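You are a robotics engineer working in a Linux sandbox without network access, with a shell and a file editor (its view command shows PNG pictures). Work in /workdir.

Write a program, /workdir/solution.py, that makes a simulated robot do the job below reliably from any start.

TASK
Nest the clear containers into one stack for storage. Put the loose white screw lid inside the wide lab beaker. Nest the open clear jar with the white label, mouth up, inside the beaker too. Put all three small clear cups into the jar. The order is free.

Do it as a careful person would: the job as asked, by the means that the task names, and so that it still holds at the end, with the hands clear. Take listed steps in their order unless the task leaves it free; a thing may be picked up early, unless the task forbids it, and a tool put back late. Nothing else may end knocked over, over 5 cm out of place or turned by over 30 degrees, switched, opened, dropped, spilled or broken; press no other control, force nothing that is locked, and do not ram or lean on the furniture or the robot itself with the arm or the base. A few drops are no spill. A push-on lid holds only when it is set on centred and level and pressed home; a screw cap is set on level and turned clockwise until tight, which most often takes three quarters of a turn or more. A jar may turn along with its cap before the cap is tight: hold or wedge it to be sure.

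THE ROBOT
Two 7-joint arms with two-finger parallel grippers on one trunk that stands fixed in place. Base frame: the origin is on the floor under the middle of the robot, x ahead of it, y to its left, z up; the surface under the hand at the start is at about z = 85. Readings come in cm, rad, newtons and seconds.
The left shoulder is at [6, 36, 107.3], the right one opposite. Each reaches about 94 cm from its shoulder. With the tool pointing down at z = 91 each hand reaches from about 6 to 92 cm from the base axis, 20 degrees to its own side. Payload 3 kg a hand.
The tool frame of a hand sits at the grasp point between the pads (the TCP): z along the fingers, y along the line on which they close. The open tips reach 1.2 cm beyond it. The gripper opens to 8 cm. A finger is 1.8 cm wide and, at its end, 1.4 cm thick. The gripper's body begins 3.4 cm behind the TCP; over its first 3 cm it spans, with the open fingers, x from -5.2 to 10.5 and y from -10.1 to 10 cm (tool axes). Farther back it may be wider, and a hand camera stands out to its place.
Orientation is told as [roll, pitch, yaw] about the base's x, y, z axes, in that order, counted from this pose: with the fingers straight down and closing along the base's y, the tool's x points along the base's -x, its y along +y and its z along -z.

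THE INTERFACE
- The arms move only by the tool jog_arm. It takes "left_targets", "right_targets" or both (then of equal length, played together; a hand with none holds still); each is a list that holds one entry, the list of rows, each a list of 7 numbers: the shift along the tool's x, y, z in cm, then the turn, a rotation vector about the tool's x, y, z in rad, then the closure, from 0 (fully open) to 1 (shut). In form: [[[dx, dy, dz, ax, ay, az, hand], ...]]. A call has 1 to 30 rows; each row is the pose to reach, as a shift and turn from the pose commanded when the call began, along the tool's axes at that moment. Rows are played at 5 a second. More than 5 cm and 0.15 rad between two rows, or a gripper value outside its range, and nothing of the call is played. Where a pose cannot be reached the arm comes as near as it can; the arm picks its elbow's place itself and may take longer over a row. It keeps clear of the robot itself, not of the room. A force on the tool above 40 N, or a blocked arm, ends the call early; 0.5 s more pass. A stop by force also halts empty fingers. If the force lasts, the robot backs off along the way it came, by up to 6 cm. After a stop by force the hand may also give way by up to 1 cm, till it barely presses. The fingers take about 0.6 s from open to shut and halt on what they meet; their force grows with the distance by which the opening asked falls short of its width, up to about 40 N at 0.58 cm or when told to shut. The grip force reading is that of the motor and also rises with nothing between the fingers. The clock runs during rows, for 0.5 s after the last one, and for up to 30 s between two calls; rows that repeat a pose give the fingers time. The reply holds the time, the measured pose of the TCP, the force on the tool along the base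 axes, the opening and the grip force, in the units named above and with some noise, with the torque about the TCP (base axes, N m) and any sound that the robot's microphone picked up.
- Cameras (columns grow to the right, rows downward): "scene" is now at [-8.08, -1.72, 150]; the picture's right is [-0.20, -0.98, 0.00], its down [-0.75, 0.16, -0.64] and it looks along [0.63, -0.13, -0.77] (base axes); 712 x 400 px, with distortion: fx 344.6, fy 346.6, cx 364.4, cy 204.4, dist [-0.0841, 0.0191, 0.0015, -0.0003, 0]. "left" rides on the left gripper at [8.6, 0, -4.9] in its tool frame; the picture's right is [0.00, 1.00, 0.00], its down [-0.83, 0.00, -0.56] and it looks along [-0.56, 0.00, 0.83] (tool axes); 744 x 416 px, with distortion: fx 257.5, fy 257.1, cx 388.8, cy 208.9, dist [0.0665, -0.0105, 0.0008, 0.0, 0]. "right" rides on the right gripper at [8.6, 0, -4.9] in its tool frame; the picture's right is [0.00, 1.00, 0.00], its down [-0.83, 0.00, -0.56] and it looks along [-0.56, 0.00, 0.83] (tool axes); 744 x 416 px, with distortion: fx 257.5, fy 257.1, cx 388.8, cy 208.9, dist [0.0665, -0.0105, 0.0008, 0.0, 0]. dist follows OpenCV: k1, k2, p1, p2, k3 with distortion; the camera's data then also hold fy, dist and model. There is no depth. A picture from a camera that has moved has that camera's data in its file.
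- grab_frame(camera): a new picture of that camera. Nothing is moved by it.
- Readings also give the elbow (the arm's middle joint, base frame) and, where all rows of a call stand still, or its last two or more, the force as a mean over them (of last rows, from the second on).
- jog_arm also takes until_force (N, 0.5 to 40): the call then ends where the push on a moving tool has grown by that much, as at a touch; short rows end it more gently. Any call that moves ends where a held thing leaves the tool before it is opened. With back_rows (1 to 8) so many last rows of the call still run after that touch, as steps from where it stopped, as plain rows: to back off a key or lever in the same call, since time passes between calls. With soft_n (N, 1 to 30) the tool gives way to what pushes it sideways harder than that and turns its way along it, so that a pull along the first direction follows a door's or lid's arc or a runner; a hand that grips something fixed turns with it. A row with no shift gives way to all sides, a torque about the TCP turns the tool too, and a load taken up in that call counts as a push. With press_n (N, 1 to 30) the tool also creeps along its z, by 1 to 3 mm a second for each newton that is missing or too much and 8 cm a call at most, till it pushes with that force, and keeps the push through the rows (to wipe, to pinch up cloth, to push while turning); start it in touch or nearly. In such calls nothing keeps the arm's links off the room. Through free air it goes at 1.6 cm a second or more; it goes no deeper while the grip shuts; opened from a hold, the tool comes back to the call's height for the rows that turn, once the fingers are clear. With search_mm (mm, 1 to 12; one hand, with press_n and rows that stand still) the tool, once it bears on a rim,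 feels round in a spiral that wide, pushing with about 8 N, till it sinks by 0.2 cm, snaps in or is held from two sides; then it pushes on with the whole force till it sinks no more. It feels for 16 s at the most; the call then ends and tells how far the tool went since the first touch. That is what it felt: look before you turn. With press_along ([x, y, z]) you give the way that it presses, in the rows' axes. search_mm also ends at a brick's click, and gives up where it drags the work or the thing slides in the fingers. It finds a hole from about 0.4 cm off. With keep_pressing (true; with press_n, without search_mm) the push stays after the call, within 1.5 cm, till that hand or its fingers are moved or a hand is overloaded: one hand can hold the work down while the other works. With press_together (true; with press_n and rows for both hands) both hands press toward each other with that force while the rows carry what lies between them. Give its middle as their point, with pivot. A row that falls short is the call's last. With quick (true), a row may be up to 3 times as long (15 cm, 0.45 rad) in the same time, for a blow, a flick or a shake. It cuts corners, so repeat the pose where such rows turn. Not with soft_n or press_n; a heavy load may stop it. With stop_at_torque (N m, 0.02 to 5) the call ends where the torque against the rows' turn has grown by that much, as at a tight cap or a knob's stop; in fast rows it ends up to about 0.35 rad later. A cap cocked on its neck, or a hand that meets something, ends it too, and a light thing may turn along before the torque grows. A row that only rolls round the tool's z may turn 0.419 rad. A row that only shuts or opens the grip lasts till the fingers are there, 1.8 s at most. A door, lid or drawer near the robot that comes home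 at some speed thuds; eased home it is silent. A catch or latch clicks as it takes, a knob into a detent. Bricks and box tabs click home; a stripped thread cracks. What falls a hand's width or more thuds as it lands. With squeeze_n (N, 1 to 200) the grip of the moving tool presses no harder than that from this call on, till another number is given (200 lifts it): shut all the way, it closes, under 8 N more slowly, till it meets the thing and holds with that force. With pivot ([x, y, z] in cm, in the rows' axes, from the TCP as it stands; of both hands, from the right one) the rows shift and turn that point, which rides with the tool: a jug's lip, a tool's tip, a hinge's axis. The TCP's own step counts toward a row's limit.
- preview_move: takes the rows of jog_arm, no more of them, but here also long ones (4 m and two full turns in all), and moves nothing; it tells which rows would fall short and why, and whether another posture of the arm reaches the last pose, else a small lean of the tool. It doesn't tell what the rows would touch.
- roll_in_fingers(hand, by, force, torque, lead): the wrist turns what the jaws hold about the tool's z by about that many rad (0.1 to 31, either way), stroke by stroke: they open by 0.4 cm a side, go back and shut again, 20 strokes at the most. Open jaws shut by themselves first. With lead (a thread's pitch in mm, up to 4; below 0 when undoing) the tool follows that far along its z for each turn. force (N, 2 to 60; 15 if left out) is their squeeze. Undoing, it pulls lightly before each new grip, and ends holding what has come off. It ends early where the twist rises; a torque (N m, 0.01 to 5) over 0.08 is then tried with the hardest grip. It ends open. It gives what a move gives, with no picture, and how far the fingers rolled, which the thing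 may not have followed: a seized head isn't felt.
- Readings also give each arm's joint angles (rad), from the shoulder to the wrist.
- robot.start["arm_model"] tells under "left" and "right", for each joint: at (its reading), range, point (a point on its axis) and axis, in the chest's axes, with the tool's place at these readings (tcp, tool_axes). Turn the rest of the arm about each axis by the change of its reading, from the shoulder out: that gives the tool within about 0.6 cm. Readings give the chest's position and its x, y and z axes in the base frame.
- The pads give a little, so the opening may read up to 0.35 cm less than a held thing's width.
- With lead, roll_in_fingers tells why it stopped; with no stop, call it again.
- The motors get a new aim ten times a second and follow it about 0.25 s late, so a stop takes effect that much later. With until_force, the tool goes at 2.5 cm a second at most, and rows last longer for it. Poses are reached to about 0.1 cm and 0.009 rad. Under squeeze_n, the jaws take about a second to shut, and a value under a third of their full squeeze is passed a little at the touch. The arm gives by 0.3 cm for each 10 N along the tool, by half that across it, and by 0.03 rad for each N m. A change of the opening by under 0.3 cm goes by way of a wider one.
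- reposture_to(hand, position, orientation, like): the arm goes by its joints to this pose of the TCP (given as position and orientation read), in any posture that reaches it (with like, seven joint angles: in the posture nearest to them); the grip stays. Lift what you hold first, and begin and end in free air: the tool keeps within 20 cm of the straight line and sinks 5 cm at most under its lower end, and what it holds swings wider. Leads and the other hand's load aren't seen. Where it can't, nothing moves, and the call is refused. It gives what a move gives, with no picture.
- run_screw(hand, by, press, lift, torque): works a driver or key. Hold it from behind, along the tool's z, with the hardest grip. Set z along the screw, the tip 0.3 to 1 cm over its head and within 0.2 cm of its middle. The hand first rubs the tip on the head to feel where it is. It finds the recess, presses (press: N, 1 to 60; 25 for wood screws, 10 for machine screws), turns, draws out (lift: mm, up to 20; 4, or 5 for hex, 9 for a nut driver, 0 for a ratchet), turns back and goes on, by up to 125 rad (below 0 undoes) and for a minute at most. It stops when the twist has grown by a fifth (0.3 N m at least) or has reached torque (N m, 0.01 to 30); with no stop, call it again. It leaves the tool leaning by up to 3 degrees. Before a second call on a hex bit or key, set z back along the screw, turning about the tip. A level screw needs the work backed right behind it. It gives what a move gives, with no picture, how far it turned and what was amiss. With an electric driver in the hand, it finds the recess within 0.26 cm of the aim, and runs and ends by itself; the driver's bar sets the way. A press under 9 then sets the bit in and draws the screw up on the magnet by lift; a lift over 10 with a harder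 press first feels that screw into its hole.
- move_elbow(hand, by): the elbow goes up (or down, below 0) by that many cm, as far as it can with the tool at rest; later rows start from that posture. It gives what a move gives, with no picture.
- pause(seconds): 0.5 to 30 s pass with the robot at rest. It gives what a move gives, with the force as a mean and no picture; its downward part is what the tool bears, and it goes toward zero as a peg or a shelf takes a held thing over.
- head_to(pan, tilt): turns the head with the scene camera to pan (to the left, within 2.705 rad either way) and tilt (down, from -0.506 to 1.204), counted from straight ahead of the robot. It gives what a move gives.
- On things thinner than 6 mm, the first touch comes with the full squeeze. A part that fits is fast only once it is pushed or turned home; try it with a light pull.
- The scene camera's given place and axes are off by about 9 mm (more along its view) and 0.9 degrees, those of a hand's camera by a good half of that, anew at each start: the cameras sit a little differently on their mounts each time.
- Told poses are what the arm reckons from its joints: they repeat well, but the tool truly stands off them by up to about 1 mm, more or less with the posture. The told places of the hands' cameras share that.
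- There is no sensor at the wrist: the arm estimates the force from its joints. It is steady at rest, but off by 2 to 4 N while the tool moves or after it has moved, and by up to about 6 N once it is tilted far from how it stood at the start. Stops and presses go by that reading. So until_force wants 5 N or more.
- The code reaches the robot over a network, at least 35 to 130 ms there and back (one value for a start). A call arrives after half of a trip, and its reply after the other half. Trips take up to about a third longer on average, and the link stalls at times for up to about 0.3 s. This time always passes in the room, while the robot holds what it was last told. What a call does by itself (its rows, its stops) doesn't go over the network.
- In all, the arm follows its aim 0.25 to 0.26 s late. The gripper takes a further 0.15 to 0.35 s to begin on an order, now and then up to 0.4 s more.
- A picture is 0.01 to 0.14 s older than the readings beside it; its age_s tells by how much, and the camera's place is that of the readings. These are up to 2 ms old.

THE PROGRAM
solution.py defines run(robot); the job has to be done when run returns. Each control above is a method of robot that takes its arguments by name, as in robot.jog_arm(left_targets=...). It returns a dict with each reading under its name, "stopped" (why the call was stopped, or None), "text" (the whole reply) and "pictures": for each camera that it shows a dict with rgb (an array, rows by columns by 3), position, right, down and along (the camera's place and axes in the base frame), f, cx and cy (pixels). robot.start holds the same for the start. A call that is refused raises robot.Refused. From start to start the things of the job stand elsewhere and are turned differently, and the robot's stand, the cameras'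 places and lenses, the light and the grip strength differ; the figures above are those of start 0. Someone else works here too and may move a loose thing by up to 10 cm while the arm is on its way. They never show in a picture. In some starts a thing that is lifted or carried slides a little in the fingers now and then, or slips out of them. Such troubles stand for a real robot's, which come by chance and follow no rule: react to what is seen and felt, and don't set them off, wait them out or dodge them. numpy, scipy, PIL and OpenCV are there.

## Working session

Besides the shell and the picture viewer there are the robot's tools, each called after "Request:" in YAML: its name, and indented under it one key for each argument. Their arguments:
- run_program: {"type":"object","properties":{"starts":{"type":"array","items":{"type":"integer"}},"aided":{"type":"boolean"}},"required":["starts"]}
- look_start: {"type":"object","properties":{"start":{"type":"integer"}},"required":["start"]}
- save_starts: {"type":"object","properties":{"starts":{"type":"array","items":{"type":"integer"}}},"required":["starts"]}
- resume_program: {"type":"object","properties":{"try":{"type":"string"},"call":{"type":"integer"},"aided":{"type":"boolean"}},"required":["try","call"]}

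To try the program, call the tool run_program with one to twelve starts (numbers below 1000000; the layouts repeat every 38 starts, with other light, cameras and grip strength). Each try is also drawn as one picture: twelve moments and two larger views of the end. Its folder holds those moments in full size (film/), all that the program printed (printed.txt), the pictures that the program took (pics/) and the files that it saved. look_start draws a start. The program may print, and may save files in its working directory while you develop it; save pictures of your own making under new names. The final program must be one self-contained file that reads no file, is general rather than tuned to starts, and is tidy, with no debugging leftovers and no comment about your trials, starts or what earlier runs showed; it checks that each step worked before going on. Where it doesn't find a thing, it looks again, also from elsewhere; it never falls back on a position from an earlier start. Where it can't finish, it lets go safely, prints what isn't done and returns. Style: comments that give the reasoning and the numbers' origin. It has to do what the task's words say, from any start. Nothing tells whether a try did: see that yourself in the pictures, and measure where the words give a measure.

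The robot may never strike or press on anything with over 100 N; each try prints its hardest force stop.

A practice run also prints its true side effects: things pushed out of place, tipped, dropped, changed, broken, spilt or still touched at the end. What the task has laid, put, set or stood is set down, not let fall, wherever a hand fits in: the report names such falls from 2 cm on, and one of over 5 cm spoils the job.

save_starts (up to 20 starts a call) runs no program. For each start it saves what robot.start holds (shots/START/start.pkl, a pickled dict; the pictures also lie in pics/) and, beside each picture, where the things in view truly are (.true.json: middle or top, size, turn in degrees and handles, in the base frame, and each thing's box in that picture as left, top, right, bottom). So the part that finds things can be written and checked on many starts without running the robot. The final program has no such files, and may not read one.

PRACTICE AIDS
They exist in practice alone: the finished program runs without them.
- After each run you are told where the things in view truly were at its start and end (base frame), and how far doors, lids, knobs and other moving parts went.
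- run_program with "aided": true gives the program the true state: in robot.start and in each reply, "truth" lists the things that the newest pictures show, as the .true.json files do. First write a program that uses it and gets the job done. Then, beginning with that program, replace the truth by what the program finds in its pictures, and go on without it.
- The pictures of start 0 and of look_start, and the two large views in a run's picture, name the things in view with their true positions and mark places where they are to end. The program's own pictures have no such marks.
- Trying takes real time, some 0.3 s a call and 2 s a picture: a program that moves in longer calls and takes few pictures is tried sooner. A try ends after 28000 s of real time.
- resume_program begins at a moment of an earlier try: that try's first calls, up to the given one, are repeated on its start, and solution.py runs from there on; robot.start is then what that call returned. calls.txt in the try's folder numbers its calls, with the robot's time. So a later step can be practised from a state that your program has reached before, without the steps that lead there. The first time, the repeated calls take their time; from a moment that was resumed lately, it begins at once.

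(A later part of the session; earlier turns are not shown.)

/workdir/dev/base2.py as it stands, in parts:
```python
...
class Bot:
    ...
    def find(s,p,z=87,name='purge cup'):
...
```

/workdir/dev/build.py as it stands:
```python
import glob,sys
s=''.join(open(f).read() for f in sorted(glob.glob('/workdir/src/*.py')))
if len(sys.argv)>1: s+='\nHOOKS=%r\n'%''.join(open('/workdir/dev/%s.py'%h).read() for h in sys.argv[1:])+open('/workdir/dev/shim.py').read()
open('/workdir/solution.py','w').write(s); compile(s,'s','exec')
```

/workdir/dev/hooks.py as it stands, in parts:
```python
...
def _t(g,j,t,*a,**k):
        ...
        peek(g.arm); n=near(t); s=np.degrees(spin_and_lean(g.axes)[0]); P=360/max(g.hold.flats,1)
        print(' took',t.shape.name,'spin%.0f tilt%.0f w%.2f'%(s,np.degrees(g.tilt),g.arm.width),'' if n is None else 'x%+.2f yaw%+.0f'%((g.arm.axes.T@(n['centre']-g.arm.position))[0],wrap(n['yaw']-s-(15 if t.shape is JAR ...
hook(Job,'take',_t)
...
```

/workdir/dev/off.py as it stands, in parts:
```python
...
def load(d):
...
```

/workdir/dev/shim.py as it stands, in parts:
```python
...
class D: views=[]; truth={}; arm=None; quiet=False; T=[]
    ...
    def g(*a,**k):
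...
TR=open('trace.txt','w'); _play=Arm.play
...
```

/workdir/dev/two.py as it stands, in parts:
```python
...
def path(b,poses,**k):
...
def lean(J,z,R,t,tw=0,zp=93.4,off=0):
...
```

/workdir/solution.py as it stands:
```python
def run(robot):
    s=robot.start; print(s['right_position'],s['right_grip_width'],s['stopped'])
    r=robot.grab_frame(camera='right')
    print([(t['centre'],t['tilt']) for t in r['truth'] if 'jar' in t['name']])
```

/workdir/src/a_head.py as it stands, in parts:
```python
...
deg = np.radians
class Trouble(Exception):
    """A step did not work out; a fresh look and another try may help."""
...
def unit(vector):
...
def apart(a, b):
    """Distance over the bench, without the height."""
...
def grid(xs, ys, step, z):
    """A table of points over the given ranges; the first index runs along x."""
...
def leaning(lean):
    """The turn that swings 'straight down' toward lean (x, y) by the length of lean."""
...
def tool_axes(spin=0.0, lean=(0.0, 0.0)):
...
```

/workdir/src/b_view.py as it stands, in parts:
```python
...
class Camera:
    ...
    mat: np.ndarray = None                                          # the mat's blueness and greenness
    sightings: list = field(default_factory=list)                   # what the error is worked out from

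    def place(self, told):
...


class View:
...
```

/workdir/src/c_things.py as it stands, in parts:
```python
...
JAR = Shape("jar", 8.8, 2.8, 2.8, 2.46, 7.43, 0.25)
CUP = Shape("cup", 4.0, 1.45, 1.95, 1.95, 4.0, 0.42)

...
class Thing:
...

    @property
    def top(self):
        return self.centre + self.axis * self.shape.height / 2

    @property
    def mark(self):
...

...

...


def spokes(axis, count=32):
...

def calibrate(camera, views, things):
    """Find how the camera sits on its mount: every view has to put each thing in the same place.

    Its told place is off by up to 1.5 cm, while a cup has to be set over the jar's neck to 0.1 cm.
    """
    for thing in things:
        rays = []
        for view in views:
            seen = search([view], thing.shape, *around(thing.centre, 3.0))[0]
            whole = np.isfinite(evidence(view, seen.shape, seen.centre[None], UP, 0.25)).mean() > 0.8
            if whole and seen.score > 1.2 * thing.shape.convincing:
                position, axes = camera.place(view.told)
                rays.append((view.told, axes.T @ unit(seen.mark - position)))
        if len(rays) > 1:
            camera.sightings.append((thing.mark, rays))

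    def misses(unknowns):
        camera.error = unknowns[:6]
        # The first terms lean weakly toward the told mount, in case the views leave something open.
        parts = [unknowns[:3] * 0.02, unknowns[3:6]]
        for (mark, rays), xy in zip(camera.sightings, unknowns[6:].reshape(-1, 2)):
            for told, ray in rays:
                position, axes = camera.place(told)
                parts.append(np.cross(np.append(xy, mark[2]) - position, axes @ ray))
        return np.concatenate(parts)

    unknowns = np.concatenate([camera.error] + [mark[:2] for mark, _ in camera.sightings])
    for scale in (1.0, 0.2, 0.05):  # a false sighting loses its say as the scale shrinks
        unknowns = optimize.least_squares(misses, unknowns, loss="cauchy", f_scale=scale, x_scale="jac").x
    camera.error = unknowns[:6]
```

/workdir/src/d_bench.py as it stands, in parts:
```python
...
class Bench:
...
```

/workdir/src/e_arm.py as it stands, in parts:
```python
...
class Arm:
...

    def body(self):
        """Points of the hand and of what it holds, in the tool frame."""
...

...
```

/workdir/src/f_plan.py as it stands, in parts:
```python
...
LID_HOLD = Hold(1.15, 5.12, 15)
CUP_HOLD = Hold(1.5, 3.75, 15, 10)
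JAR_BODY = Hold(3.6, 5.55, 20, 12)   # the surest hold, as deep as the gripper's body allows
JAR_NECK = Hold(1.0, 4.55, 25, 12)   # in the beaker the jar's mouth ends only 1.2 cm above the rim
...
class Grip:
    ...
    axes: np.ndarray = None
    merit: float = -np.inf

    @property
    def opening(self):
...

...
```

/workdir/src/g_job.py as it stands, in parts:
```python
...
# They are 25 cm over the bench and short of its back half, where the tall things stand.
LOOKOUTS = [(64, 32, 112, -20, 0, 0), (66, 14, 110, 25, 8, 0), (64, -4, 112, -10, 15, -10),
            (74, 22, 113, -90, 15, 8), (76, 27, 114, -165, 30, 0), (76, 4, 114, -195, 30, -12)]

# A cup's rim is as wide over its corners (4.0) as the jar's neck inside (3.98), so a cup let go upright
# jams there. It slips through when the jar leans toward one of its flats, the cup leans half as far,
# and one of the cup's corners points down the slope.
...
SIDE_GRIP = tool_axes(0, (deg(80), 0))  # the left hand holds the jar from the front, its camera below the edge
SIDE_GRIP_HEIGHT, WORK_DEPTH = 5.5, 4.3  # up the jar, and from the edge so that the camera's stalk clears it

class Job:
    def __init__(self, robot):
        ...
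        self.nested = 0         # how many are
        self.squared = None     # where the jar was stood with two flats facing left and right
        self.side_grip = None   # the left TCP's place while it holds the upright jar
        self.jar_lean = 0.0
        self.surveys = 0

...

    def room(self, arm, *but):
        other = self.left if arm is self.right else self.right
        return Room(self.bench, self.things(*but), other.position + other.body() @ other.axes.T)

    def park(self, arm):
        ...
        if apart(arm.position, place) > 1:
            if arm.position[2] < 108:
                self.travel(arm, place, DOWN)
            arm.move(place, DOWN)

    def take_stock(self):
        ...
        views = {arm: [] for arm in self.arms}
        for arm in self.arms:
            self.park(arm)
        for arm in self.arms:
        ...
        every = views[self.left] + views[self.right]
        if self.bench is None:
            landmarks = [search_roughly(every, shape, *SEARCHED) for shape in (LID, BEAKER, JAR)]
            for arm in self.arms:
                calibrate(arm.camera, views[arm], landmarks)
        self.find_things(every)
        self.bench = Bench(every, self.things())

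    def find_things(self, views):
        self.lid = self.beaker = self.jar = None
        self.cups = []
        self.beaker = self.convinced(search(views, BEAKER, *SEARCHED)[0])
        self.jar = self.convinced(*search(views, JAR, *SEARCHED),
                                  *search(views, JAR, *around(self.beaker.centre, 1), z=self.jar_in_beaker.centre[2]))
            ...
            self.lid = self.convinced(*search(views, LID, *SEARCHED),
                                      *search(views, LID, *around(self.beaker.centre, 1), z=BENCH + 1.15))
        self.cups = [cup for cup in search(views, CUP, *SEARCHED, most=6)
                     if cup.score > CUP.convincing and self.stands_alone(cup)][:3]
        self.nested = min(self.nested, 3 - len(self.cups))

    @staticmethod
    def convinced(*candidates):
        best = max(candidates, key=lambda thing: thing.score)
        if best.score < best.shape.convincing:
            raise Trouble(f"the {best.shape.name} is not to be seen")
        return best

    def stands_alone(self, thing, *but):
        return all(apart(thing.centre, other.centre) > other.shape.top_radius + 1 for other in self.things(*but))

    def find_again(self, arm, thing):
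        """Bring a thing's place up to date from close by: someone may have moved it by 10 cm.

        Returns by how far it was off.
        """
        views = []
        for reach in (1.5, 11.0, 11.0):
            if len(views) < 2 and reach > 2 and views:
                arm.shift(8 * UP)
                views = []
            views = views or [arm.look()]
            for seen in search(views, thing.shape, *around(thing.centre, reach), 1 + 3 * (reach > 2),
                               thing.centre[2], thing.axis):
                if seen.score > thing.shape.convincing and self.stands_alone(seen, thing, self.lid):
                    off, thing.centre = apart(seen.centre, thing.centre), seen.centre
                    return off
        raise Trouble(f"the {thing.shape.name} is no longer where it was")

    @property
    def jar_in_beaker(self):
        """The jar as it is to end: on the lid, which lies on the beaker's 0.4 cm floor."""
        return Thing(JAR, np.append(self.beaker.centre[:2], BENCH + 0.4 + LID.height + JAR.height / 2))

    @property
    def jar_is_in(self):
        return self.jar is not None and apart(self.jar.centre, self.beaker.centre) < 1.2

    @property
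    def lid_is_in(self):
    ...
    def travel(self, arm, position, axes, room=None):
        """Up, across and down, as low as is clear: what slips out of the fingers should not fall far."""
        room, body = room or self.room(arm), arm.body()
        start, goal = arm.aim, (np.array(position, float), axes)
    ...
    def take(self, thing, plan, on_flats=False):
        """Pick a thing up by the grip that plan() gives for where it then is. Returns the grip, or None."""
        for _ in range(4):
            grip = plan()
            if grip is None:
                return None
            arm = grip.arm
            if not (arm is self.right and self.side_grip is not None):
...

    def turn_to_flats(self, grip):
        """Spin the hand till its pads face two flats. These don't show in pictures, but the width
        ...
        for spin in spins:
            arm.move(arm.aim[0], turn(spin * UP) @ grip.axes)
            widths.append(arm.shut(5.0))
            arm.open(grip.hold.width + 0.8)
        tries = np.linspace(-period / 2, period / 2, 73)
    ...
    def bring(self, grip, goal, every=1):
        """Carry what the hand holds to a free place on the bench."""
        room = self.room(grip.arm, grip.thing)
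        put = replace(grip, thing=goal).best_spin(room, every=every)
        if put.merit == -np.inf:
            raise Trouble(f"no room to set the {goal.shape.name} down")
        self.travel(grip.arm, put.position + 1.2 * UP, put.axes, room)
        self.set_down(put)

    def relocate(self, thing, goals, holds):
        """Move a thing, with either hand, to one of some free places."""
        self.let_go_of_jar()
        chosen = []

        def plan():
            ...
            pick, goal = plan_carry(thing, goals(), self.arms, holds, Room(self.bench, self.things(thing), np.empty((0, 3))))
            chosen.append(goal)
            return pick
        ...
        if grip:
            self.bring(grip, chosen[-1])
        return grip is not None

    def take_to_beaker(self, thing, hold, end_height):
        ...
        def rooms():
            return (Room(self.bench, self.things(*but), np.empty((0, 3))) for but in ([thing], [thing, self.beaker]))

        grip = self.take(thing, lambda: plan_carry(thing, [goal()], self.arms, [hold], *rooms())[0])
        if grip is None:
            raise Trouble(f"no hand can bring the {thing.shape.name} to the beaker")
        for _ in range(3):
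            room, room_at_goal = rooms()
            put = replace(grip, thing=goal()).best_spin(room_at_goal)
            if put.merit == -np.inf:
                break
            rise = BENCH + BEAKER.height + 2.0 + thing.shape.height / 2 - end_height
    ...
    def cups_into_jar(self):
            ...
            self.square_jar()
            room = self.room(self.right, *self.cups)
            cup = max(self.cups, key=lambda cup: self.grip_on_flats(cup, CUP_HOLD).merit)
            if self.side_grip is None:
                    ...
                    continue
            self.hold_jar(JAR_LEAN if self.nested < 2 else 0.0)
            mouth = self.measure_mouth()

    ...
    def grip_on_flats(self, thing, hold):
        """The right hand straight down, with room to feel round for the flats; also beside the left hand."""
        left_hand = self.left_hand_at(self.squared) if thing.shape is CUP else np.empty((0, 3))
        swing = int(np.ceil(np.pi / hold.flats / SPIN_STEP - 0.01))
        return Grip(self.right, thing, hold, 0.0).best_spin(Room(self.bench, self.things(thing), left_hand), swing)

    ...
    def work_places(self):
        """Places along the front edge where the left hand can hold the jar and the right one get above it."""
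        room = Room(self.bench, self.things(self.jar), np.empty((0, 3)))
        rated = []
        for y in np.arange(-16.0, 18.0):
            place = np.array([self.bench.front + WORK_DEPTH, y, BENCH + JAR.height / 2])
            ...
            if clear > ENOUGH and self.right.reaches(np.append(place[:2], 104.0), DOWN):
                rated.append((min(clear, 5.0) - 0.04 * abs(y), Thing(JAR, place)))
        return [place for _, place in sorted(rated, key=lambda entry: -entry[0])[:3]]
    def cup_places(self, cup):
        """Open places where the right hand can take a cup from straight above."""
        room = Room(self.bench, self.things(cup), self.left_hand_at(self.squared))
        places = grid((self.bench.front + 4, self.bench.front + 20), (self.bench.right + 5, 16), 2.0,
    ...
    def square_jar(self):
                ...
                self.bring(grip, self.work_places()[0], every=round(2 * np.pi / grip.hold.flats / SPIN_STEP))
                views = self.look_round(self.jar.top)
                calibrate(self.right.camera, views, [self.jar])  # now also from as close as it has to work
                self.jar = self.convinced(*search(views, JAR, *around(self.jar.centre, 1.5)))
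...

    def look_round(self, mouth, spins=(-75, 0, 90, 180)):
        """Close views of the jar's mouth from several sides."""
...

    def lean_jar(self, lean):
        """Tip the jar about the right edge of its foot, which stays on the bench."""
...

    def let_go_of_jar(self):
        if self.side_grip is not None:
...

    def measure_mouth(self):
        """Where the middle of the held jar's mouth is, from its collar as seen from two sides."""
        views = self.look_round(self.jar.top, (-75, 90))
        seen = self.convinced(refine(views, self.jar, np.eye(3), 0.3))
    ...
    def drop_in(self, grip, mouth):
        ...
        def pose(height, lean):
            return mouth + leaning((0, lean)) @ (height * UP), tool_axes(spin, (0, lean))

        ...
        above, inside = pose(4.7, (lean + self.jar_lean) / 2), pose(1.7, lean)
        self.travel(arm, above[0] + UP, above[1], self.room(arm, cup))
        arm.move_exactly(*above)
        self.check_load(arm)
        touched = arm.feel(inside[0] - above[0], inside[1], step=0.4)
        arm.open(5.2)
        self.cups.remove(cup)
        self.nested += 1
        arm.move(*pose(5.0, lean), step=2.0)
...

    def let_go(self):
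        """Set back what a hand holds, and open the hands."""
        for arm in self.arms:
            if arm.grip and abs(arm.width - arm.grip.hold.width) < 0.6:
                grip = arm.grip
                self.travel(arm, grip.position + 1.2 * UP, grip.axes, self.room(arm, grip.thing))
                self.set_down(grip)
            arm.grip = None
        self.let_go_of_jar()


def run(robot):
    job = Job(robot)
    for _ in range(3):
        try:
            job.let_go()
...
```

```bash
cd /workdir; cat > dev/t12.py <<'E'
exec(open('/workdir/dev/off.py').read())
V=pickle.load(open('runs/050_start19/views.pkl','rb')); h,p0,t,(P,A,w)=V[6]
loc=A.T@(np.array(p0['position'])-P); ax={k:A.T@np.array(p0[k]) for k in('right','down','along')}
def cover(L,w=8):
    vs=[]
    for x,y,z,s,lx,ly in L:
        A=tool_axes(-deg(s),deg([lx,-ly])); P=np.array([x,-y,z],float)
        vs.append(View({**p0,'position':P+A@loc,**{k:A@a for k,a in ax.items()}},Camera(),P,A,w))
    for z,r in((86.5,2.8),(93.5,3.3)):
        G=grid((58,94),(-36,34),6,z); n=0
        for v in vs: n=n+np.isfinite(v.read(v.brightness,G.reshape(-1,1,3)+spokes(UP)*r)).mean(1).reshape(G.shape[:2])//.81
        print(' / '.join(''.join('%d'%k for k in row) for row in n))
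cover([(64,32,112,-20,0,0),(66,14,110,25,8,0),(64,-4,112,-10,15,-10),(74,22,113,-90,15,8),(76,27,114,-165,30,0),(76,4,114,-195,30,-12)])
cover([(58,30,115,-15,0,0),(60,8,112,10,5,0),(57,-10,115,-10,0,-10),(72,22,116,-90,15,8),(76,27,114,-165,30,0),(74,2,114,-195,30,-12),(60,4,116,-180,30,0)])
cover([(58,30,115,-15,0,0),(60,8,112,10,5,0),(57,-10,115,-10,0,-10),(72,22,116,-90,15,8),(76,27,114,-165,30,0),(74,2,114,-195,30,-12),(60,4,116,-180,30,0)],0)
E
python3 dev/t12.py
```

```text
2444432100011 / 2444533323333 / 3445655545533 / 4555666665554 / 4566655555555 / 4666655555454 / 5666665555443
2242211000111 / 2344443211222 / 2444545543322 / 3545544655422 / 2566555544332 / 1566655554323 / 2666544444211
3555775543233 / 3556765546654 / 5556766667765 / 5677777777776 / 5677776667776 / 3667765665565 / 3666554445553
3454555432333 / 3455655454333 / 3555566667432 / 4566755677742 / 3557755566642 / 1366543345441 / 1365553233331
4444555675433 / 5556556666644 / 5656666666654 / 5677776666665 / 5677777666665 / 4555677654444 / 4544446644442
4444555543333 / 4444555565333 / 4555555666432 / 4666766666642 / 4555556655433 / 2344445444332 / 2244444543221
```

```bash
cd /workdir; python3 - <<'E'
def sub(f,pairs):
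    s=open(f).read()
    for a,b in pairs:
        if isinstance(a,tuple):
            i=s.index(a[0]); j=s.index(a[1],i) if a[1] else len(s); s=s[:i]+b+s[j:]
        else:
            assert a in s,(f,a); s=s.replace(a,b)
    open(f,'w').write(s)
open('dev/sub.py','w').write('''def sub(f,pairs):
    f='/workdir/src/'+f; s=open(f).read()
    for a,b in pairs:
        if isinstance(a,tuple):
            i=s.index(a[0]); j=s.index(a[1],i) if a[1] else len(s); s=s[:i]+b+s[j:]
        else:
            assert a in s,(f,a); s=s.replace(a,b)
    open(f,'w').write(s)
''')
sub('src/b_view.py',[("    sightings: list = field(default_factory=list)                   # what the error is worked out from\n",
"    landmarks: list = field(default_factory=list)                   # (thing, views) to work the error out from\n")])
sub('src/c_things.py',[("4.0, 1.45, 1.95, 1.95, 4.0","4.0, 1.45, 2.02, 2.02, 4.0"),
(("def calibrate(",None),'''def calibrate(camera, views, things):
    """Find how the camera sits on its mount: every view has to put each thing in the same place.

    Its told place is off by up to 1.5 cm, while a cup has to be set over the jar's neck to 0.1 cm.
    Earlier calls still count.
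    """
    camera.landmarks += [(replace(thing), views) for thing in things]
    for _ in range(2):  # the first round makes more of the things recognisable for the second
        sightings = [(index, view.told, ray) for index, (thing, views) in enumerate(camera.landmarks)
                     for view in views for ray in sight(view, thing)]

        def misses(unknowns):
            camera.error = unknowns[:6]
            places = unknowns[6:].reshape(-1, 2)
            # The first terms lean weakly toward what was told, in case the views leave something open.
            parts = [unknowns[:3] * 0.02, unknowns[3:6], (unknowns[6:] - first[6:]) * 0.002]
            for index, told, ray in sightings:
                position, axes = camera.place(told)
                parts.append(np.cross(np.append(places[index], camera.landmarks[index][0].mark[2]) - position, axes @ ray))
            return np.concatenate(parts)

        unknowns = first = np.concatenate([camera.error] + [thing.mark[:2] for thing, _ in camera.landmarks])
        for scale in (1.0, 0.2, 0.05):  # a false sighting loses its say as the scale shrinks
            unknowns = optimize.least_squares(misses, unknowns, loss="cauchy", f_scale=scale, x_scale="jac").x
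        camera.error = unknowns[:6]


def sight(view, thing):
    """The ray to a thing's mark in the camera's own axes, if all of the mark shows; as a list of one or none."""
    seen = max((search([view], thing.shape, *around(thing.centre, 2.7), z=thing.centre[2] + off)[0]
                for off in (-1.0, 0.0, 1.0)), key=lambda guess: guess.score)
    seen = refine([view], seen, view.told[1].T * [[1], [1], [3]], 0.1)
    whole = np.isfinite(evidence(view, seen.shape, seen.centre[None], UP, 0.25)).mean() > 0.8
    position, axes = view.camera.place(view.told)
    return [axes.T @ unit(seen.mark - position)] * bool(whole and seen.score > 1.2 * thing.shape.convincing)


''')])
sub('src/e_arm.py',[('''        for _ in range(3):
            miss = position - self.position
            if np.abs(miss).max() < 0.04:
                break
            self.move(self.aim[0] + 0.8 * miss)''','''        for _ in range(4):
            miss = position - self.position
            if np.abs(miss).max() < 0.06:
                break
            self.move(self.aim[0] + 0.6 * miss)'''),
('''    def body(self):''','''    @property
    def holding(self):
        return self.grip is not None and self.width > 1.0

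    def body(self):''')])
sub('src/f_plan.py',[("CUP_HOLD = Hold(1.5, 3.75","CUP_HOLD = Hold(1.5, 3.7"),("Hold(3.6, 5.55","Hold(3.6, 5.45")])
sub('src/g_job.py',[
(("LOOKOUTS = ","\n# A cup's rim"),'''LOOKOUTS = [(58, 30, 115, -15, 0, 0), (57, -10, 115, -10, 0, -10), (60, 8, 112, 10, 5, 0), (72, 22, 116, -90, 15, 8),
            (76, 27, 114, -165, 30, 0), (74, 2, 114, -195, 30, -12), (60, 4, 116, -180, 30, 0)]
'''),
('''    def room(self, arm, *but):
        other = self.left if arm is self.right else self.right
        return Room(self.bench, self.things(*but), other.position + other.body() @ other.axes.T)
''','''    def room(self, *but, left_hand_at=None):
        """All obstacles but the given things, with the left hand where it holds the jar or is going to."""
        if self.side_grip is not None:
            left_hand = self.left.position + self.left.body() @ self.left.axes.T
        else:
            left_hand = np.empty((0, 3)) if left_hand_at is None else self.left_hand_at(left_hand_at)
        return Room(self.bench, self.things(*but), left_hand)
'''),
('''            if arm.position[2] < 108:
                self.travel(arm, place, DOWN)
            arm.move(place, DOWN)''','''            if arm.position[2] < 110 and self.bench:
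                self.travel(arm, np.append(arm.aim[0][:2], 110.0), arm.aim[1])
                self.travel(arm, place - [0, 0, 10], DOWN)
            arm.move(place, DOWN)'''),
(("        if self.bench is None:\n","    def find_things"),'''        if self.bench is None:
            landmarks = [search_roughly(every, shape, *SEARCHED) for shape in (LID, BEAKER, JAR)]
            for arm in self.arms:
                calibrate(arm.camera, views[arm], landmarks)
            self.find_things(every)
            # From afar a shift of the camera looks much like a turn; close views tell them apart.
            for arm in self.arms:
                calibrate(arm.camera, self.look_round(arm, self.lid.top), [self.lid])
                self.park(arm)
        self.find_things(every)

'''),
("        self.nested = min(self.nested, 3 - len(self.cups))\n","        self.nested = min(self.nested, 3 - len(self.cups))\n        self.bench = Bench(views, self.things())\n"),
("room or self.room(arm), arm.body()","room or self.room(), arm.body()"),
(("    @staticmethod\n    def check_load","    def turn_to_flats"),'''    @staticmethod
    def check_load(arm):
        if arm.grip and abs(arm.width - arm.grip.hold.width) > 0.4:
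            raise Trouble(f"the {arm.grip.thing.shape.name} slipped in the fingers")

    def take(self, thing, plan, on_flats=False):
        """Pick a thing up by the grip that plan() gives for where it then is. Returns the grip, or None."""
        for _ in range(4):
            grip = plan()
            if grip is None:
                return None
            arm = grip.arm
            arm.open(8.0)
            self.travel(arm, grip.position + (grip.hold.bite + 4.0) * UP, grip.axes)
            if self.find_again(arm, thing) < 0.6:
                break
            self.park(arm)
        else:
            raise Trouble(f"the {thing.shape.name} does not stay put")
        arm.open(grip.opening)
        above = grip.hold.bite + 0.7
        arm.move_exactly(grip.position + above * UP)
        if arm.feel(-above * UP, force=8.0, step=0.5):
            arm.shift(3 * UP)
            raise Trouble(f"the fingers met something on their way down to the {thing.shape.name}")
        if on_flats:
            self.turn_to_flats(grip)
        arm.move_exactly(grip.position, grip.axes)
        if abs(arm.shut(grip.hold.squeeze) - grip.hold.width) > 0.35:
            arm.open(grip.opening)
            arm.shift(above * UP)
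            raise Trouble(f"the fingers missed the {thing.shape.name}")
        arm.grip, grip.aside = grip, (grip.position - arm.position) @ arm.axes[:, 0]
        arm.shift(0.8 * UP, step=0.5)
        self.check_load(arm)
        return grip

'''),
("@ grip.axes\n        arm.move_exactly(grip.position, grip.axes)\n","@ grip.axes\n"),
("room = self.room(grip.arm, grip.thing)\n","room = self.room(grip.thing)\n"),
("put.position + 1.2 * UP, put.axes, room)\n        self.set_down(put)","put.position + 1.6 * UP, put.axes, room)\n        self.set_down(put)"),
(("            for arm in self.arms:\n                self.park(arm) if","            chosen.append"),"            pick, goal = plan_carry(thing, goals(), self.arms, holds, self.room(thing))\n"),
("            self.bring(grip, chosen[-1])\n","            self.bring(grip, chosen[-1])\n            self.park(grip.arm)\n"),
("        self.let_go_of_jar()\n        chosen = []","        self.clear_hands()\n        chosen = []"),
("            return (Room(self.bench, self.things(*but), np.empty((0, 3))) for but in ([thing], [thing, self.beaker]))\n\n","            return self.room(thing), self.room(thing, self.beaker)\n\n        self.clear_hands()\n"),
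("z=BENCH + 1.15))\n\n    def jar_into_beaker(self):\n        self.let_go_of_jar()\n","z=BENCH + 1.15))\n\n    def jar_into_beaker(self):\n"),
("            room = self.room(self.right, *self.cups)\n",""),
("            self.hold_jar(JAR_LEAN if self.nested < 2 else 0.0)\n","            if not self.hold_jar(JAR_LEAN if self.nested < 2 else 0.0):\n                continue\n"),
("            if grip is None:\n                self.let_go_of_jar()\n","            if grip is None:\n                self.clear_hands()\n"),
("        left_hand = self.left_hand_at(self.squared) if thing.shape is CUP else np.empty((0, 3))\n",""),
("Room(self.bench, self.things(thing), left_hand), swing)","self.room(thing, left_hand_at=self.squared), swing)"),
("Room(self.bench, self.things(self.jar), np.empty((0, 3)))","self.room(self.jar)"),
("Room(self.bench, self.things(cup), self.left_hand_at(self.squared))","self.room(cup, left_hand_at=self.squared)"),
("        self.squared = None\n\n        def plan","        self.squared = None\n        self.clear_hands()\n\n        def plan"),
("self.look_round(self.jar.top)\n","self.look_round(self.right, self.jar.top)\n"),
(("    def look_round","    def lean_jar"),'''    def look_round(self, arm, point, spins=(180, 90, 0, -90)):
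        """Views of a point from several sides, each from as close as there is room."""
        room, views = self.room(), []
        arm.open(8.0)
        for spin in spins:
            axes = tool_axes(deg(spin) * -arm.sign)
            for place in point + np.arange(5, 18, 1.5)[:, None] * UP:
                if arm.reaches(place, axes) and room.clearance(place, axes, arm.body()) > 1.6:
                    self.travel(arm, place, axes, room)
                    views.append(arm.look())
                    break
        return views

    def hold_jar(self, lean):
        """Have the left hand hold the jar at this lean. False if the jar has been moved meanwhile."""
        arm = self.left
        if self.side_grip is None:
            self.right.open(8.0)
            self.travel(self.right, self.jar.top + [2, -9, 12], tool_axes(deg(90)))
            place = self.side_grip = np.append(self.jar.centre[:2], BENCH + SIDE_GRIP_HEIGHT)
            arm.open(8.0)
            arm.move(SIDE_GRIP_ENTRY, SIDE_GRIP)
            arm.move(place + [-11, 0, 2])
            arm.move_exactly(place + [-4.5, 0, 0.8])
            if self.find_again(self.right, self.jar) > 0.5:
                self.clear_hands()
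                return False
            if arm.feel(np.array([4.5, 0, -0.8]), force=8.0, step=0.5):
                raise Trouble("the left hand met something on its way to the jar")
            arm.move_exactly(place)
            if abs(arm.shut(25.0) - JAR_BODY.width) > 0.35:
                raise Trouble("the left hand missed the jar")
            self.side_grip = arm.aim[0]
        if lean != self.jar_lean:
            self.travel(self.right, self.jar.top + 10 * UP, tool_axes(deg(90)))
        self.lean_jar(lean)
        return True

'''),
(("    def let_go_of_jar","    def measure_mouth"),'''    def clear_hands(self):
        """Stand the jar up and let it go, and park both hands."""
        if self.side_grip is not None:
            self.park(self.right)
            self.lean_jar(0.0)
            self.left.open(8.0)
            place, self.side_grip = self.side_grip, None
            self.left.move(place + [-11, 0, 2], step=2.0)
            self.left.move(SIDE_GRIP_ENTRY)
        for arm in self.arms:
            self.park(arm)

'''),
("self.look_round(self.jar.top, (-75, 90))","self.look_round(self.right, self.jar.top, (180, 90, -90))"),
("SIDE_GRIP_HEIGHT, WORK","SIDE_GRIP_ENTRY = (44.0, 26.0, 111.0)   # where it turns that way, off the bench\nSIDE_GRIP_HEIGHT, WORK"),
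("            return mouth + leaning((0, lean)) @ (height * UP), tool_axes(spin, (0, lean))","            axes = tool_axes(spin, (0, lean))\n            return mouth - axes @ [grip.aside, 0, height], axes"),
("self.room(arm, cup))","self.room(cup))"),
("inside[1], step=0.4)\n","inside[1], step=0.4)\n        if not touched:\n            arm.move_exactly(*inside)\n"),
(("    def let_go(self)","def run("),'''    def let_go(self):
        """Set back what a hand holds, which may have slid 2 cm down in the fingers, and clear the hands."""
        for arm in self.arms:
            if arm.holding:
                grip, arm.grip = arm.grip, replace(arm.grip, hold=replace(arm.grip.hold, width=arm.width))
                arm.shift(2 * UP)
                self.travel(arm, grip.position + 4 * UP, grip.axes, self.room(grip.thing))
                arm.feel(-4.3 * UP)
                arm.open(grip.opening)
                arm.shift((grip.hold.bite + 3.0) * UP, step=2.0)
            arm.grip = None
        self.clear_hands()


'''),
])
sub('src/f_plan.py',[("    merit: float = -np.inf\n","    merit: float = -np.inf\n    aside: float = 0.0  # how far along the tool's x the thing sits off the TCP\n")])
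E
python3 - <<'E'
s=open('/workdir/dev/hooks.py').read()
s=s.replace("'x%+.2f yaw%+.0f'%((g.arm.axes.T@(n['centre']-g.arm.position))[0],","'x%+.2f y%+.2f yaw%+.0f'%(*(g.arm.axes.T@(n['centre']-g.arm.position)-[g.aside,0,0])[:2],")
s+='''
_cal=calibrate
def calibrate(c,v,t): _cal(c,v,t); D.cal=getattr(D,'cal',[])+[c.error.copy()]; print(' cal',len(v),np.round(c.error[:3],2),np.round(np.degrees(c.error[3:]),2),file=TR)
'''
open('/workdir/dev/hooks.py','w').write(s)
E
python3 dev/build.py hooks
```

```text
(no output)
```

Request:
run_program:
  starts: [19]
  aided: true

```text
start 19: the program ran to its end; ended at 440 s after 256 calls; force stops 0; side effects: none; picture: runs/053_start19/film.png
truly, at the start (base frame, cm): lid middle [61.0, -8.0, 85.7], turned -90.0 degrees; lab beaker middle [59.7, 13.4, 89.7], turned 7.0 degrees; nozzle tip jar middle [64.0, 3.2, 89.4], turned 157.0 degrees; purge cup middle [67.5, -7.4, 87.0], turned 6.0 degrees; purge cup middle [64.9, -25.1, 87.0], turned 107.0 degrees; purge cup middle [58.8, -26.1, 87.0], turned 69.0 degrees; nozzle tip middle [74.0, 19.5, 86.5], turned -90.0 degrees; nozzle tip middle [74.0, 16.0, 86.5], turned -90.0 degrees; nozzle tip middle [74.0, 23.0, 86.5], turned -90.0 degrees; nozzle tip middle [74.0, 12.5, 86.5], turned -90.0 degrees; sponge middle [76.0, -26.0, 86.6]; lid middle [86.0, -12.0, 97.3], turned -90.0 degrees; lab balance tare button middle [84.4, 26.0, 91.1], slid to -0.0 (shut 0.0, open 0.2); degreaser spray bottle trigger middle [93.0, -34.9, 103.0], turned to -0.0 degrees (shut 0.0, open 20.0)
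truly, at the end (base frame, cm): lid middle [59.9, 13.4, 86.1], turned -114.0 degrees; lab beaker middle [59.7, 13.4, 89.7], turned 7.0 degrees; nozzle tip jar middle [59.7, -3.0, 89.4], turned 75.0 degrees; purge cup middle [71.4, -8.8, 87.0], turned 11.0 degrees; purge cup middle [64.9, -25.1, 87.0], turned 107.0 degrees; purge cup middle [58.8, -26.1, 87.0], turned 69.0 degrees; sponge middle [76.0, -26.0, 86.6]; alcohol bottle middle [86.0, -12.0, 91.4], turned -90.0 degrees; nozzle tip middle [74.0, 12.5, 86.5], turned -90.0 degrees; nozzle tip middle [74.0, 16.0, 86.5], turned -90.0 degrees; white print button middle [94.0, 3.5, 96.6], slid to -0.0 (shut 0.0, open 0.4); degreaser spray bottle middle [92.0, -32.0, 96.2], turned 110.0 degrees; nozzle tip middle [74.0, 19.5, 86.5], turned -90.0 degrees; nozzle tip middle [74.0, 23.0, 86.5], turned -90.0 degrees; lot card middle [67.0, 50.0, 85.0], turned -86.0 degrees; printer power switch middle [97.5, 9.5, 97.0], turned to 90.0 degrees (shut 0.0, open 90.0)
truly, parts that move: lab balance tare button slides from 0 (shut) to 2 (open) mm: -0 at the start, -0 to -0 on the way, -0 at the end; degreaser spray bottle trigger turns from 0 (shut) to 20 (open) degrees: -0 at the start, -0 to -0 on the way, -0 at the end; lab balance side door slides from 0 (shut) to 108 (open) mm: 0 at the start, 0 to 0 on the way, 0 at the end; white print button slides from 0 (shut) to 4 (open) mm: -0 at the start, -0 to -0 on the way, -0 at the end; printer power switch turns from 0 (shut) to 90 (open) degrees: 90 at the start, 90 to 90 on the way, 90 at the end
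stock l(61,-8)e-0+3+5s0.79 b(60,13)e+16-1+5s0.77 j(64,3)e-4+4+0s0.71 c(65,-25)e+1-5+0s0.86 c(67,-7)e-1+6+0s0.82 c(59,-26)e+4-3+0s0.75 55.4 -41.7
 again l l(61,-8)e+6+7+5 off0.1
 took lid spin24 tilt0 w5.21 x+0.05 y+0.02 yaw-114
 again l b(60,13)e+21+2+5 off0.1
 again r j(64,3)e-2+4+0 off0.0
 took jar spin82 tilt0 w5.35 x+0.01 y-0.07 yaw-0
 again r c(68,-14)e-2+9+0 off6.4
 again r c(68,-14)e+6+7+0 off0.1
 took cup spin-6 tilt0 w3.65 x+0.06 y-0.07 yaw+5
Looking again: the left hand stopped: out of reach
Looking again: the left hand stopped: out of reach
stock l(60,13)e-5-0+5s0.60 b(60,13)e+16+1+5s0.74 j(60,-3)e+1+6+0s0.68 c(65,-25)e+5-9+0s0.86 c(71,-9)e-3+3+0s0.86 c(59,-26)e+4-10+0s0.77 55.4 -41.7
Looking again: the left hand stopped: out of reach
Not done: only 0 of the 3 cups are in the jar; the jar is not in the beaker
```

```bash
cd /workdir; grep -B1 -A1 "reach" runs/053_start19/trace.txt | cut -c1-110 | head -8; grep -h "shut<t" runs/053_start19/trace.txt runs/050_start19/trace.txt| awk '{printf "%s %s %s; ", $6,$8,$11; if ($10 ~ /^shut<take/) print ""}'; grep cal runs/053_start19/trace.txt; sed -n 1,30p dev/kin.py
```

```text
196 l 44.06 25.98 111.05 s0 l80,1 w8.00 f-1,1,0 hold_jar<cups_into_jar<work 
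197 l 46.15 13.08 102.84 s0 l80,0 w8.00 f-2,3,-0 hold_jar<cups_into_jar<work out of reach
198 r 61.68 -11.95 109.95 s90 l0,0 w7.96 f-1,1,-2 travel<park<clear_hands 
--
201 l 46.16 13.09 102.85 s0 l80,0 w8.00 f-2,3,-0 open<clear_hands<let_go 
202 l 46.16 13.09 102.85 s0 l80,0 w8.00 f-3,3,-0 clear_hands<let_go<run out of reach
203 l 46.22 13.10 109.98 s-0 l80,-0 w8.00 f-1,2,0 travel<park<clear_hands 
--
s24 w5.21 ; 
s86 w5.46 ; s96 w5.56 ; s106 w5.50 ; s82 w5.35 ; 
s-6 w3.65 ; 
s24 w5.21 ; 
s80 w5.42 ; s90 w5.52 ; s100 w5.56 ; s82 w5.35 ; 
s-6 w3.65 ; 
s0 w3.61 ; 
s-12 w3.91 stopped; s-12 w3.84 ; s0 w3.67 ; s12 w3.78 ; s2 w3.59 ; 
s-18 w3.78 ; s-6 w3.80 ; s6 w3.67 ; s8 w3.59 ; 
s96 w3.70 stopped; s96 w3.80 ; s108 w3.67 ; s120 w3.80 ; s109 w3.61 ; 
s90 w3.63 ; 
s-174 w3.78 ; s-162 w3.72 ; s-150 w3.80 stopped; s-150 w3.80 ; s-166 w3.57 ; 
 cal 7 [ 0.02  0.47 -0.96] [ 0.24  0.61 -0.01]
 cal 7 [ 0.02 -0.11  1.4 ] [ 0.11 -0.34  0.44]
 cal 3 [ 0.02  0.44 -0.96] [ 0.2   0.61 -0.01]
 cal 3 [ 0.01 -0.08  1.4 ] [ 0.14 -0.33  0.43]
 cal 3 [-0.   -0.08  1.41] [ 0.15 -0.31  0.44]
import numpy as np
from scipy.spatial.transform import Rotation as Rot
def rod(a,t):
    K=np.array([[0,-a[2],a[1]],[a[2],0,-a[0]],[-a[1],a[0],0]])
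    return np.eye(3)+np.sin(t)*K+(1-np.cos(t))*K@K
class Arm:
    def __init__(s,start,h):
        m=start['arm_model'][h]; C=np.array(start['chest axes']).T; o=np.array(start['chest position'])
        s.at=np.array(m['at']); s.lo,s.hi=np.array(m['range']).T
        s.pt=np.array(m['point'])@C.T+o; ax=np.array(m['axis'])@C.T; s.ax=ax/np.linalg.norm(ax,axis=1)[:,None]
        s.tcp=C@m['tcp']+o; s.R=Rot.from_matrix(C@np.array(m['tool_axes']).T).as_matrix()
    def fk(s,q):
        R=np.eye(3); t=np.zeros(3); P=[]; A=[]
        for i in range(7):
            P.append(R@s.pt[i]+t); A.append(R@s.ax[i])
            Q=rod(s.ax[i],q[i]-s.at[i]); t=t+R@(s.pt[i]-Q@s.pt[i]); R=R@Q
        return R@s.tcp+t,R@s.R,np.array(P),np.array(A)
    def ik(s,p,R,q,margin=.08,it=60):
        q=np.array(q,float); lo,hi=s.lo+margin,s.hi-margin
        for k in range(it):
            t,Q,P,A=s.fk(q); e=np.r_[(p-t)/30,Rot.from_matrix(R@Q.T).as_rotvec()]
            if np.abs(e).max()<1e-3: return q
            J=np.vstack([np.cross(A,t-P).T/30,A.T])
            for r in range(2):
                d=J.T@np.linalg.solve(J@J.T+1e-3*np.eye(6),e)
                hit=((q<=lo)&(d<0))|((q>=hi)&(d>0))
                if not hit.any(): break
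                J[:,hit]=0
            q=np.clip(q+d*min(1,.4/np.abs(d).max()),lo,hi)
        return None
```

```bash
cd /workdir; python3 - <<'E'
import pickle,numpy as np,sys
sys.path.insert(0,'dev'); import kin
L=pickle.load(open('runs/045_start361/log.pkl','rb'))
for tag,c,r in L:
    if tag=='above0': print(r['left_position'],r['left_joint angles'],r['left_elbow']); q0=np.array(r['left_joint angles'])
S=pickle.load(open('shots/19/start.pkl','rb')); A=kin.Arm(S,'left'); print(np.round(A.lo,2),np.round(A.hi,2))
exec(open('src/a_head.py').read())
R=tool_axes(0,(deg(80),0))
for p in ([44,26,111],[46,10,112],[48,-3,92.5],[48,10,92.5],[48,17,92.5],[48,-16,92.5],[58,10,92.5],[69,-16,90.5],[69,15,90.5],[50,-3,104],[52,-3,108],[52,10,108]):
    q=A.ik(np.array(p,float),R,q0,it=300); print(p,None if q is None else (np.round(q,2),np.round(A.fk(q)[2][3])))
E
sed -n 190,197p runs/053_start19/trace.txt | cut -c1-80; grep hold_jar runs/050_start19/trace.txt | head -4
```

```text
[59.27, -2.4, 90.91] [-1.14, -1.653, 1.836, 2.218, 0.164, -0.204, 1.37] [0.09, 4.19, 102.62]
[-2.86 -1.73 -2.86  0.1  -2.86 -0.58 -3.65] [2.86 1.73 2.86 3.04 2.86 3.12 2.08]
[44, 26, 111] None
[46, 10, 112] (array([-0.6 , -1.18,  1.33,  2.87,  0.04, -0.35,  1.12]), array([-13.,  13., 121.]))
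[48, -3, 92.5] (array([-0.79, -1.58,  1.88,  2.48,  0.29, -0.15,  1.5 ]), array([-11.,   8., 105.]))
[48, 10, 92.5] (array([-0.83, -1.64,  1.9 ,  2.78,  0.06, -0.5 ,  1.79]), array([-10.,   8., 103.]))
[48, 17, 92.5] None
[48, -16, 92.5] (array([-0.86, -1.64,  1.8 ,  2.09,  0.27,  0.16,  1.51]), array([ -8.,   7., 103.]))
[58, 10, 92.5] None
[69, -16, 90.5] (array([-1.51, -1.65,  1.76,  1.53, -0.09,  0.09,  1.74]), array([ 12.,   4., 103.]))
[69, 15, 90.5] None
[50, -3, 104] (array([-0.82, -1.37,  1.65,  2.5 ,  0.17, -0.16,  1.32]), array([ -9.,   8., 113.]))
[52, -3, 108] (array([-0.87, -1.29,  1.58,  2.45,  0.12, -0.16,  1.25]), array([ -7.,   8., 116.]))
[52, 10, 108] None
231 r 56.06 -28.38 114.88 s15 l0,0 w7.96 f0,1,-2 _look<take_stock<run 
233 r 55.09 11.65 114.98 s10 l0,10 w7.96 f1,-0,-1 take_stock<run<run 
234 r 55.11 11.60 114.97 s10 l0,10 w7.96 f0,0,-1 _look<take_stock<run 
236 r 58.11 -6.45 111.89 s-10 l5,0 w7.96 f-0,1,-1 take_stock<run<run 
237 r 58.11 -6.42 111.89 s-10 l5,0 w7.96 f-0,1,-1 _look<take_stock<run 
239 r 70.12 -20.36 115.91 s90 l15,-8 w7.96 f0,1,-1 take_stock<run<run 
240 r 70.11 -20.39 115.93 s90 l15,-8 w7.96 f0,1,-1 _look<take_stock<run 
242 r 74.15 -25.37 113.97 s165 l30,0 w7.96 f1,-1,-1 take_stock<run<run 
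235 r 59.52 -28.61 107.75 s0 l-0,-0 w5.50 f-0,0,-2 travel<hold_jar<cups_into_jar 
236 r 56.54 -35.01 107.75 s0 l0,0 w5.50 f-1,1,-1 travel<hold_jar<cups_into_jar 
237 l 45.02 37.94 119.99 s-0 l-0,0 w8.00 f-1,0,-1 open<hold_jar<cups_into_jar 
238 l 45.86 0.04 111.77 s-1 l80,0 w8.00 f-3,2,-0 hold_jar<cups_into_jar<work 
```

```bash
cd /workdir; cat > dev/x1.py <<'E'
def run(robot):
    L,R=Arm(robot,'left'),Arm(robot,'right')
    for a in (L,R): a.move([45,38*a.sign,120],DOWN)
    def ok(stops):
        poses=[]; s=L.aim
        for e in stops: poses+=L.line(s,e,coarse=2.5); s=e
        t=robot.preview_move(**L.rows(poses[-30:]))['text']; i=t.find('fall short')
        return '.' if i<0 else 'X'
    for E in ((46,0,112),(48,-5,108),(46,8,112)):
      for front in (55.4,60.4,65.4):
        o=''
        for y in range(-28,17,4):
            p=np.array([front+4.3,y,90.5]); edge=np.array([front+4.3,y-2.8,85]); G=leaning((0,JAR_LEAN))
            o+=ok([(np.array(E,float),SIDE_GRIP),(p+[-11,0,2],SIDE_GRIP),(p,SIDE_GRIP),(edge+G@(p-edge),G@SIDE_GRIP)])
        print(E,front,o)
E
cat src/*.py dev/x1.py > solution.py
```

```text
(no output)
```

Request:
run_program:
  starts: [19]

```text
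start 19: the program ran to its end; ended at 12 s after 110 calls; force stops 0; side effects: none; picture: runs/054_start19/film.png
truly, at the start (base frame, cm): lid middle [61.0, -8.0, 85.7], turned -90.0 degrees; lab beaker middle [59.7, 13.4, 89.7], turned 7.0 degrees; nozzle tip jar middle [64.0, 3.2, 89.4], turned 157.0 degrees; purge cup middle [67.5, -7.4, 87.0], turned 6.0 degrees; purge cup middle [64.9, -25.1, 87.0], turned 107.0 degrees; purge cup middle [58.8, -26.1, 87.0], turned 69.0 degrees; nozzle tip middle [74.0, 19.5, 86.5], turned -90.0 degrees; nozzle tip middle [74.0, 16.0, 86.5], turned -90.0 degrees; nozzle tip middle [74.0, 23.0, 86.5], turned -90.0 degrees; nozzle tip middle [74.0, 12.5, 86.5], turned -90.0 degrees; sponge middle [76.0, -26.0, 86.6]; lid middle [86.0, -12.0, 97.3], turned -90.0 degrees; lab balance tare button middle [84.4, 26.0, 91.1], slid to -0.0 (shut 0.0, open 0.2); degreaser spray bottle trigger middle [93.0, -34.9, 103.0], turned to -0.0 degrees (shut 0.0, open 20.0)
truly, at the end (base frame, cm): lid middle [61.0, -8.0, 85.7], turned -90.0 degrees; lab beaker middle [59.7, 13.4, 89.7], turned 7.0 degrees; nozzle tip jar middle [64.0, 3.2, 89.4], turned 157.0 degrees; purge cup middle [67.5, -7.4, 87.0], turned 6.0 degrees; purge cup middle [64.9, -25.1, 87.0], turned 107.0 degrees; purge cup middle [58.8, -26.1, 87.0], turned 69.0 degrees; lot card middle [67.0, 50.0, 85.0], turned -86.0 degrees; pre-inked stamp middle [74.5, 47.0, 88.7], turned -85.0 degrees
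truly, parts that move: lab balance tare button slides from 0 (shut) to 2 (open) mm: -0 at the start, -0 to -0 on the way, -0 at the end; degreaser spray bottle trigger turns from 0 (shut) to 20 (open) degrees: -0 at the start, -0 to -0 on the way, -0 at the end
(46, 0, 112) 55.4 ..........XX
(46, 0, 112) 60.4 ..........XX
(46, 0, 112) 65.4 X.........XX
(48, -5, 108) 55.4 ..........XX
(48, -5, 108) 60.4 ..........XX
(48, -5, 108) 65.4 X.........XX
(46, 8, 112) 55.4 ..........XX
(46, 8, 112) 60.4 ..........XX
(46, 8, 112) 65.4 X.........XX
```

```bash
cd /workdir; python3 - <<'E'
exec(open('dev/sub.py').read())
sub('g_job.py',[("(44.0, 26.0, 111.0) ","(47.0, 0.0, 110.0)  "),
("np.arange(-16.0, 18.0)","np.arange(-22.0, 7.0)"),("0.04 * abs(y)","0.04 * abs(y + 6)"),
('''            self.right.open(8.0)
            self.travel(self.right, self.jar.top + [2, -9, 12], tool_axes(deg(90)))
''','''            self.clear_hands()
'''),
("            if self.find_again(self.right, self.jar) > 0.5:",'''            self.right.open(8.0)
            self.travel(self.right, self.jar.top + [2, -6, 10], tool_axes(deg(90)))
            if self.find_again(self.right, self.jar) > 0.5:'''),
("        if lean != self.jar_lean:\n            self.travel(self.right, self.jar.top + 10 * UP, tool_axes(deg(90)))\n",
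"        elif lean != self.jar_lean:\n            self.travel(self.right, self.jar.top + 10 * UP, tool_axes(deg(90)))\n"),
])
E
python3 dev/build.py hooks
```

```text
(no output)
```

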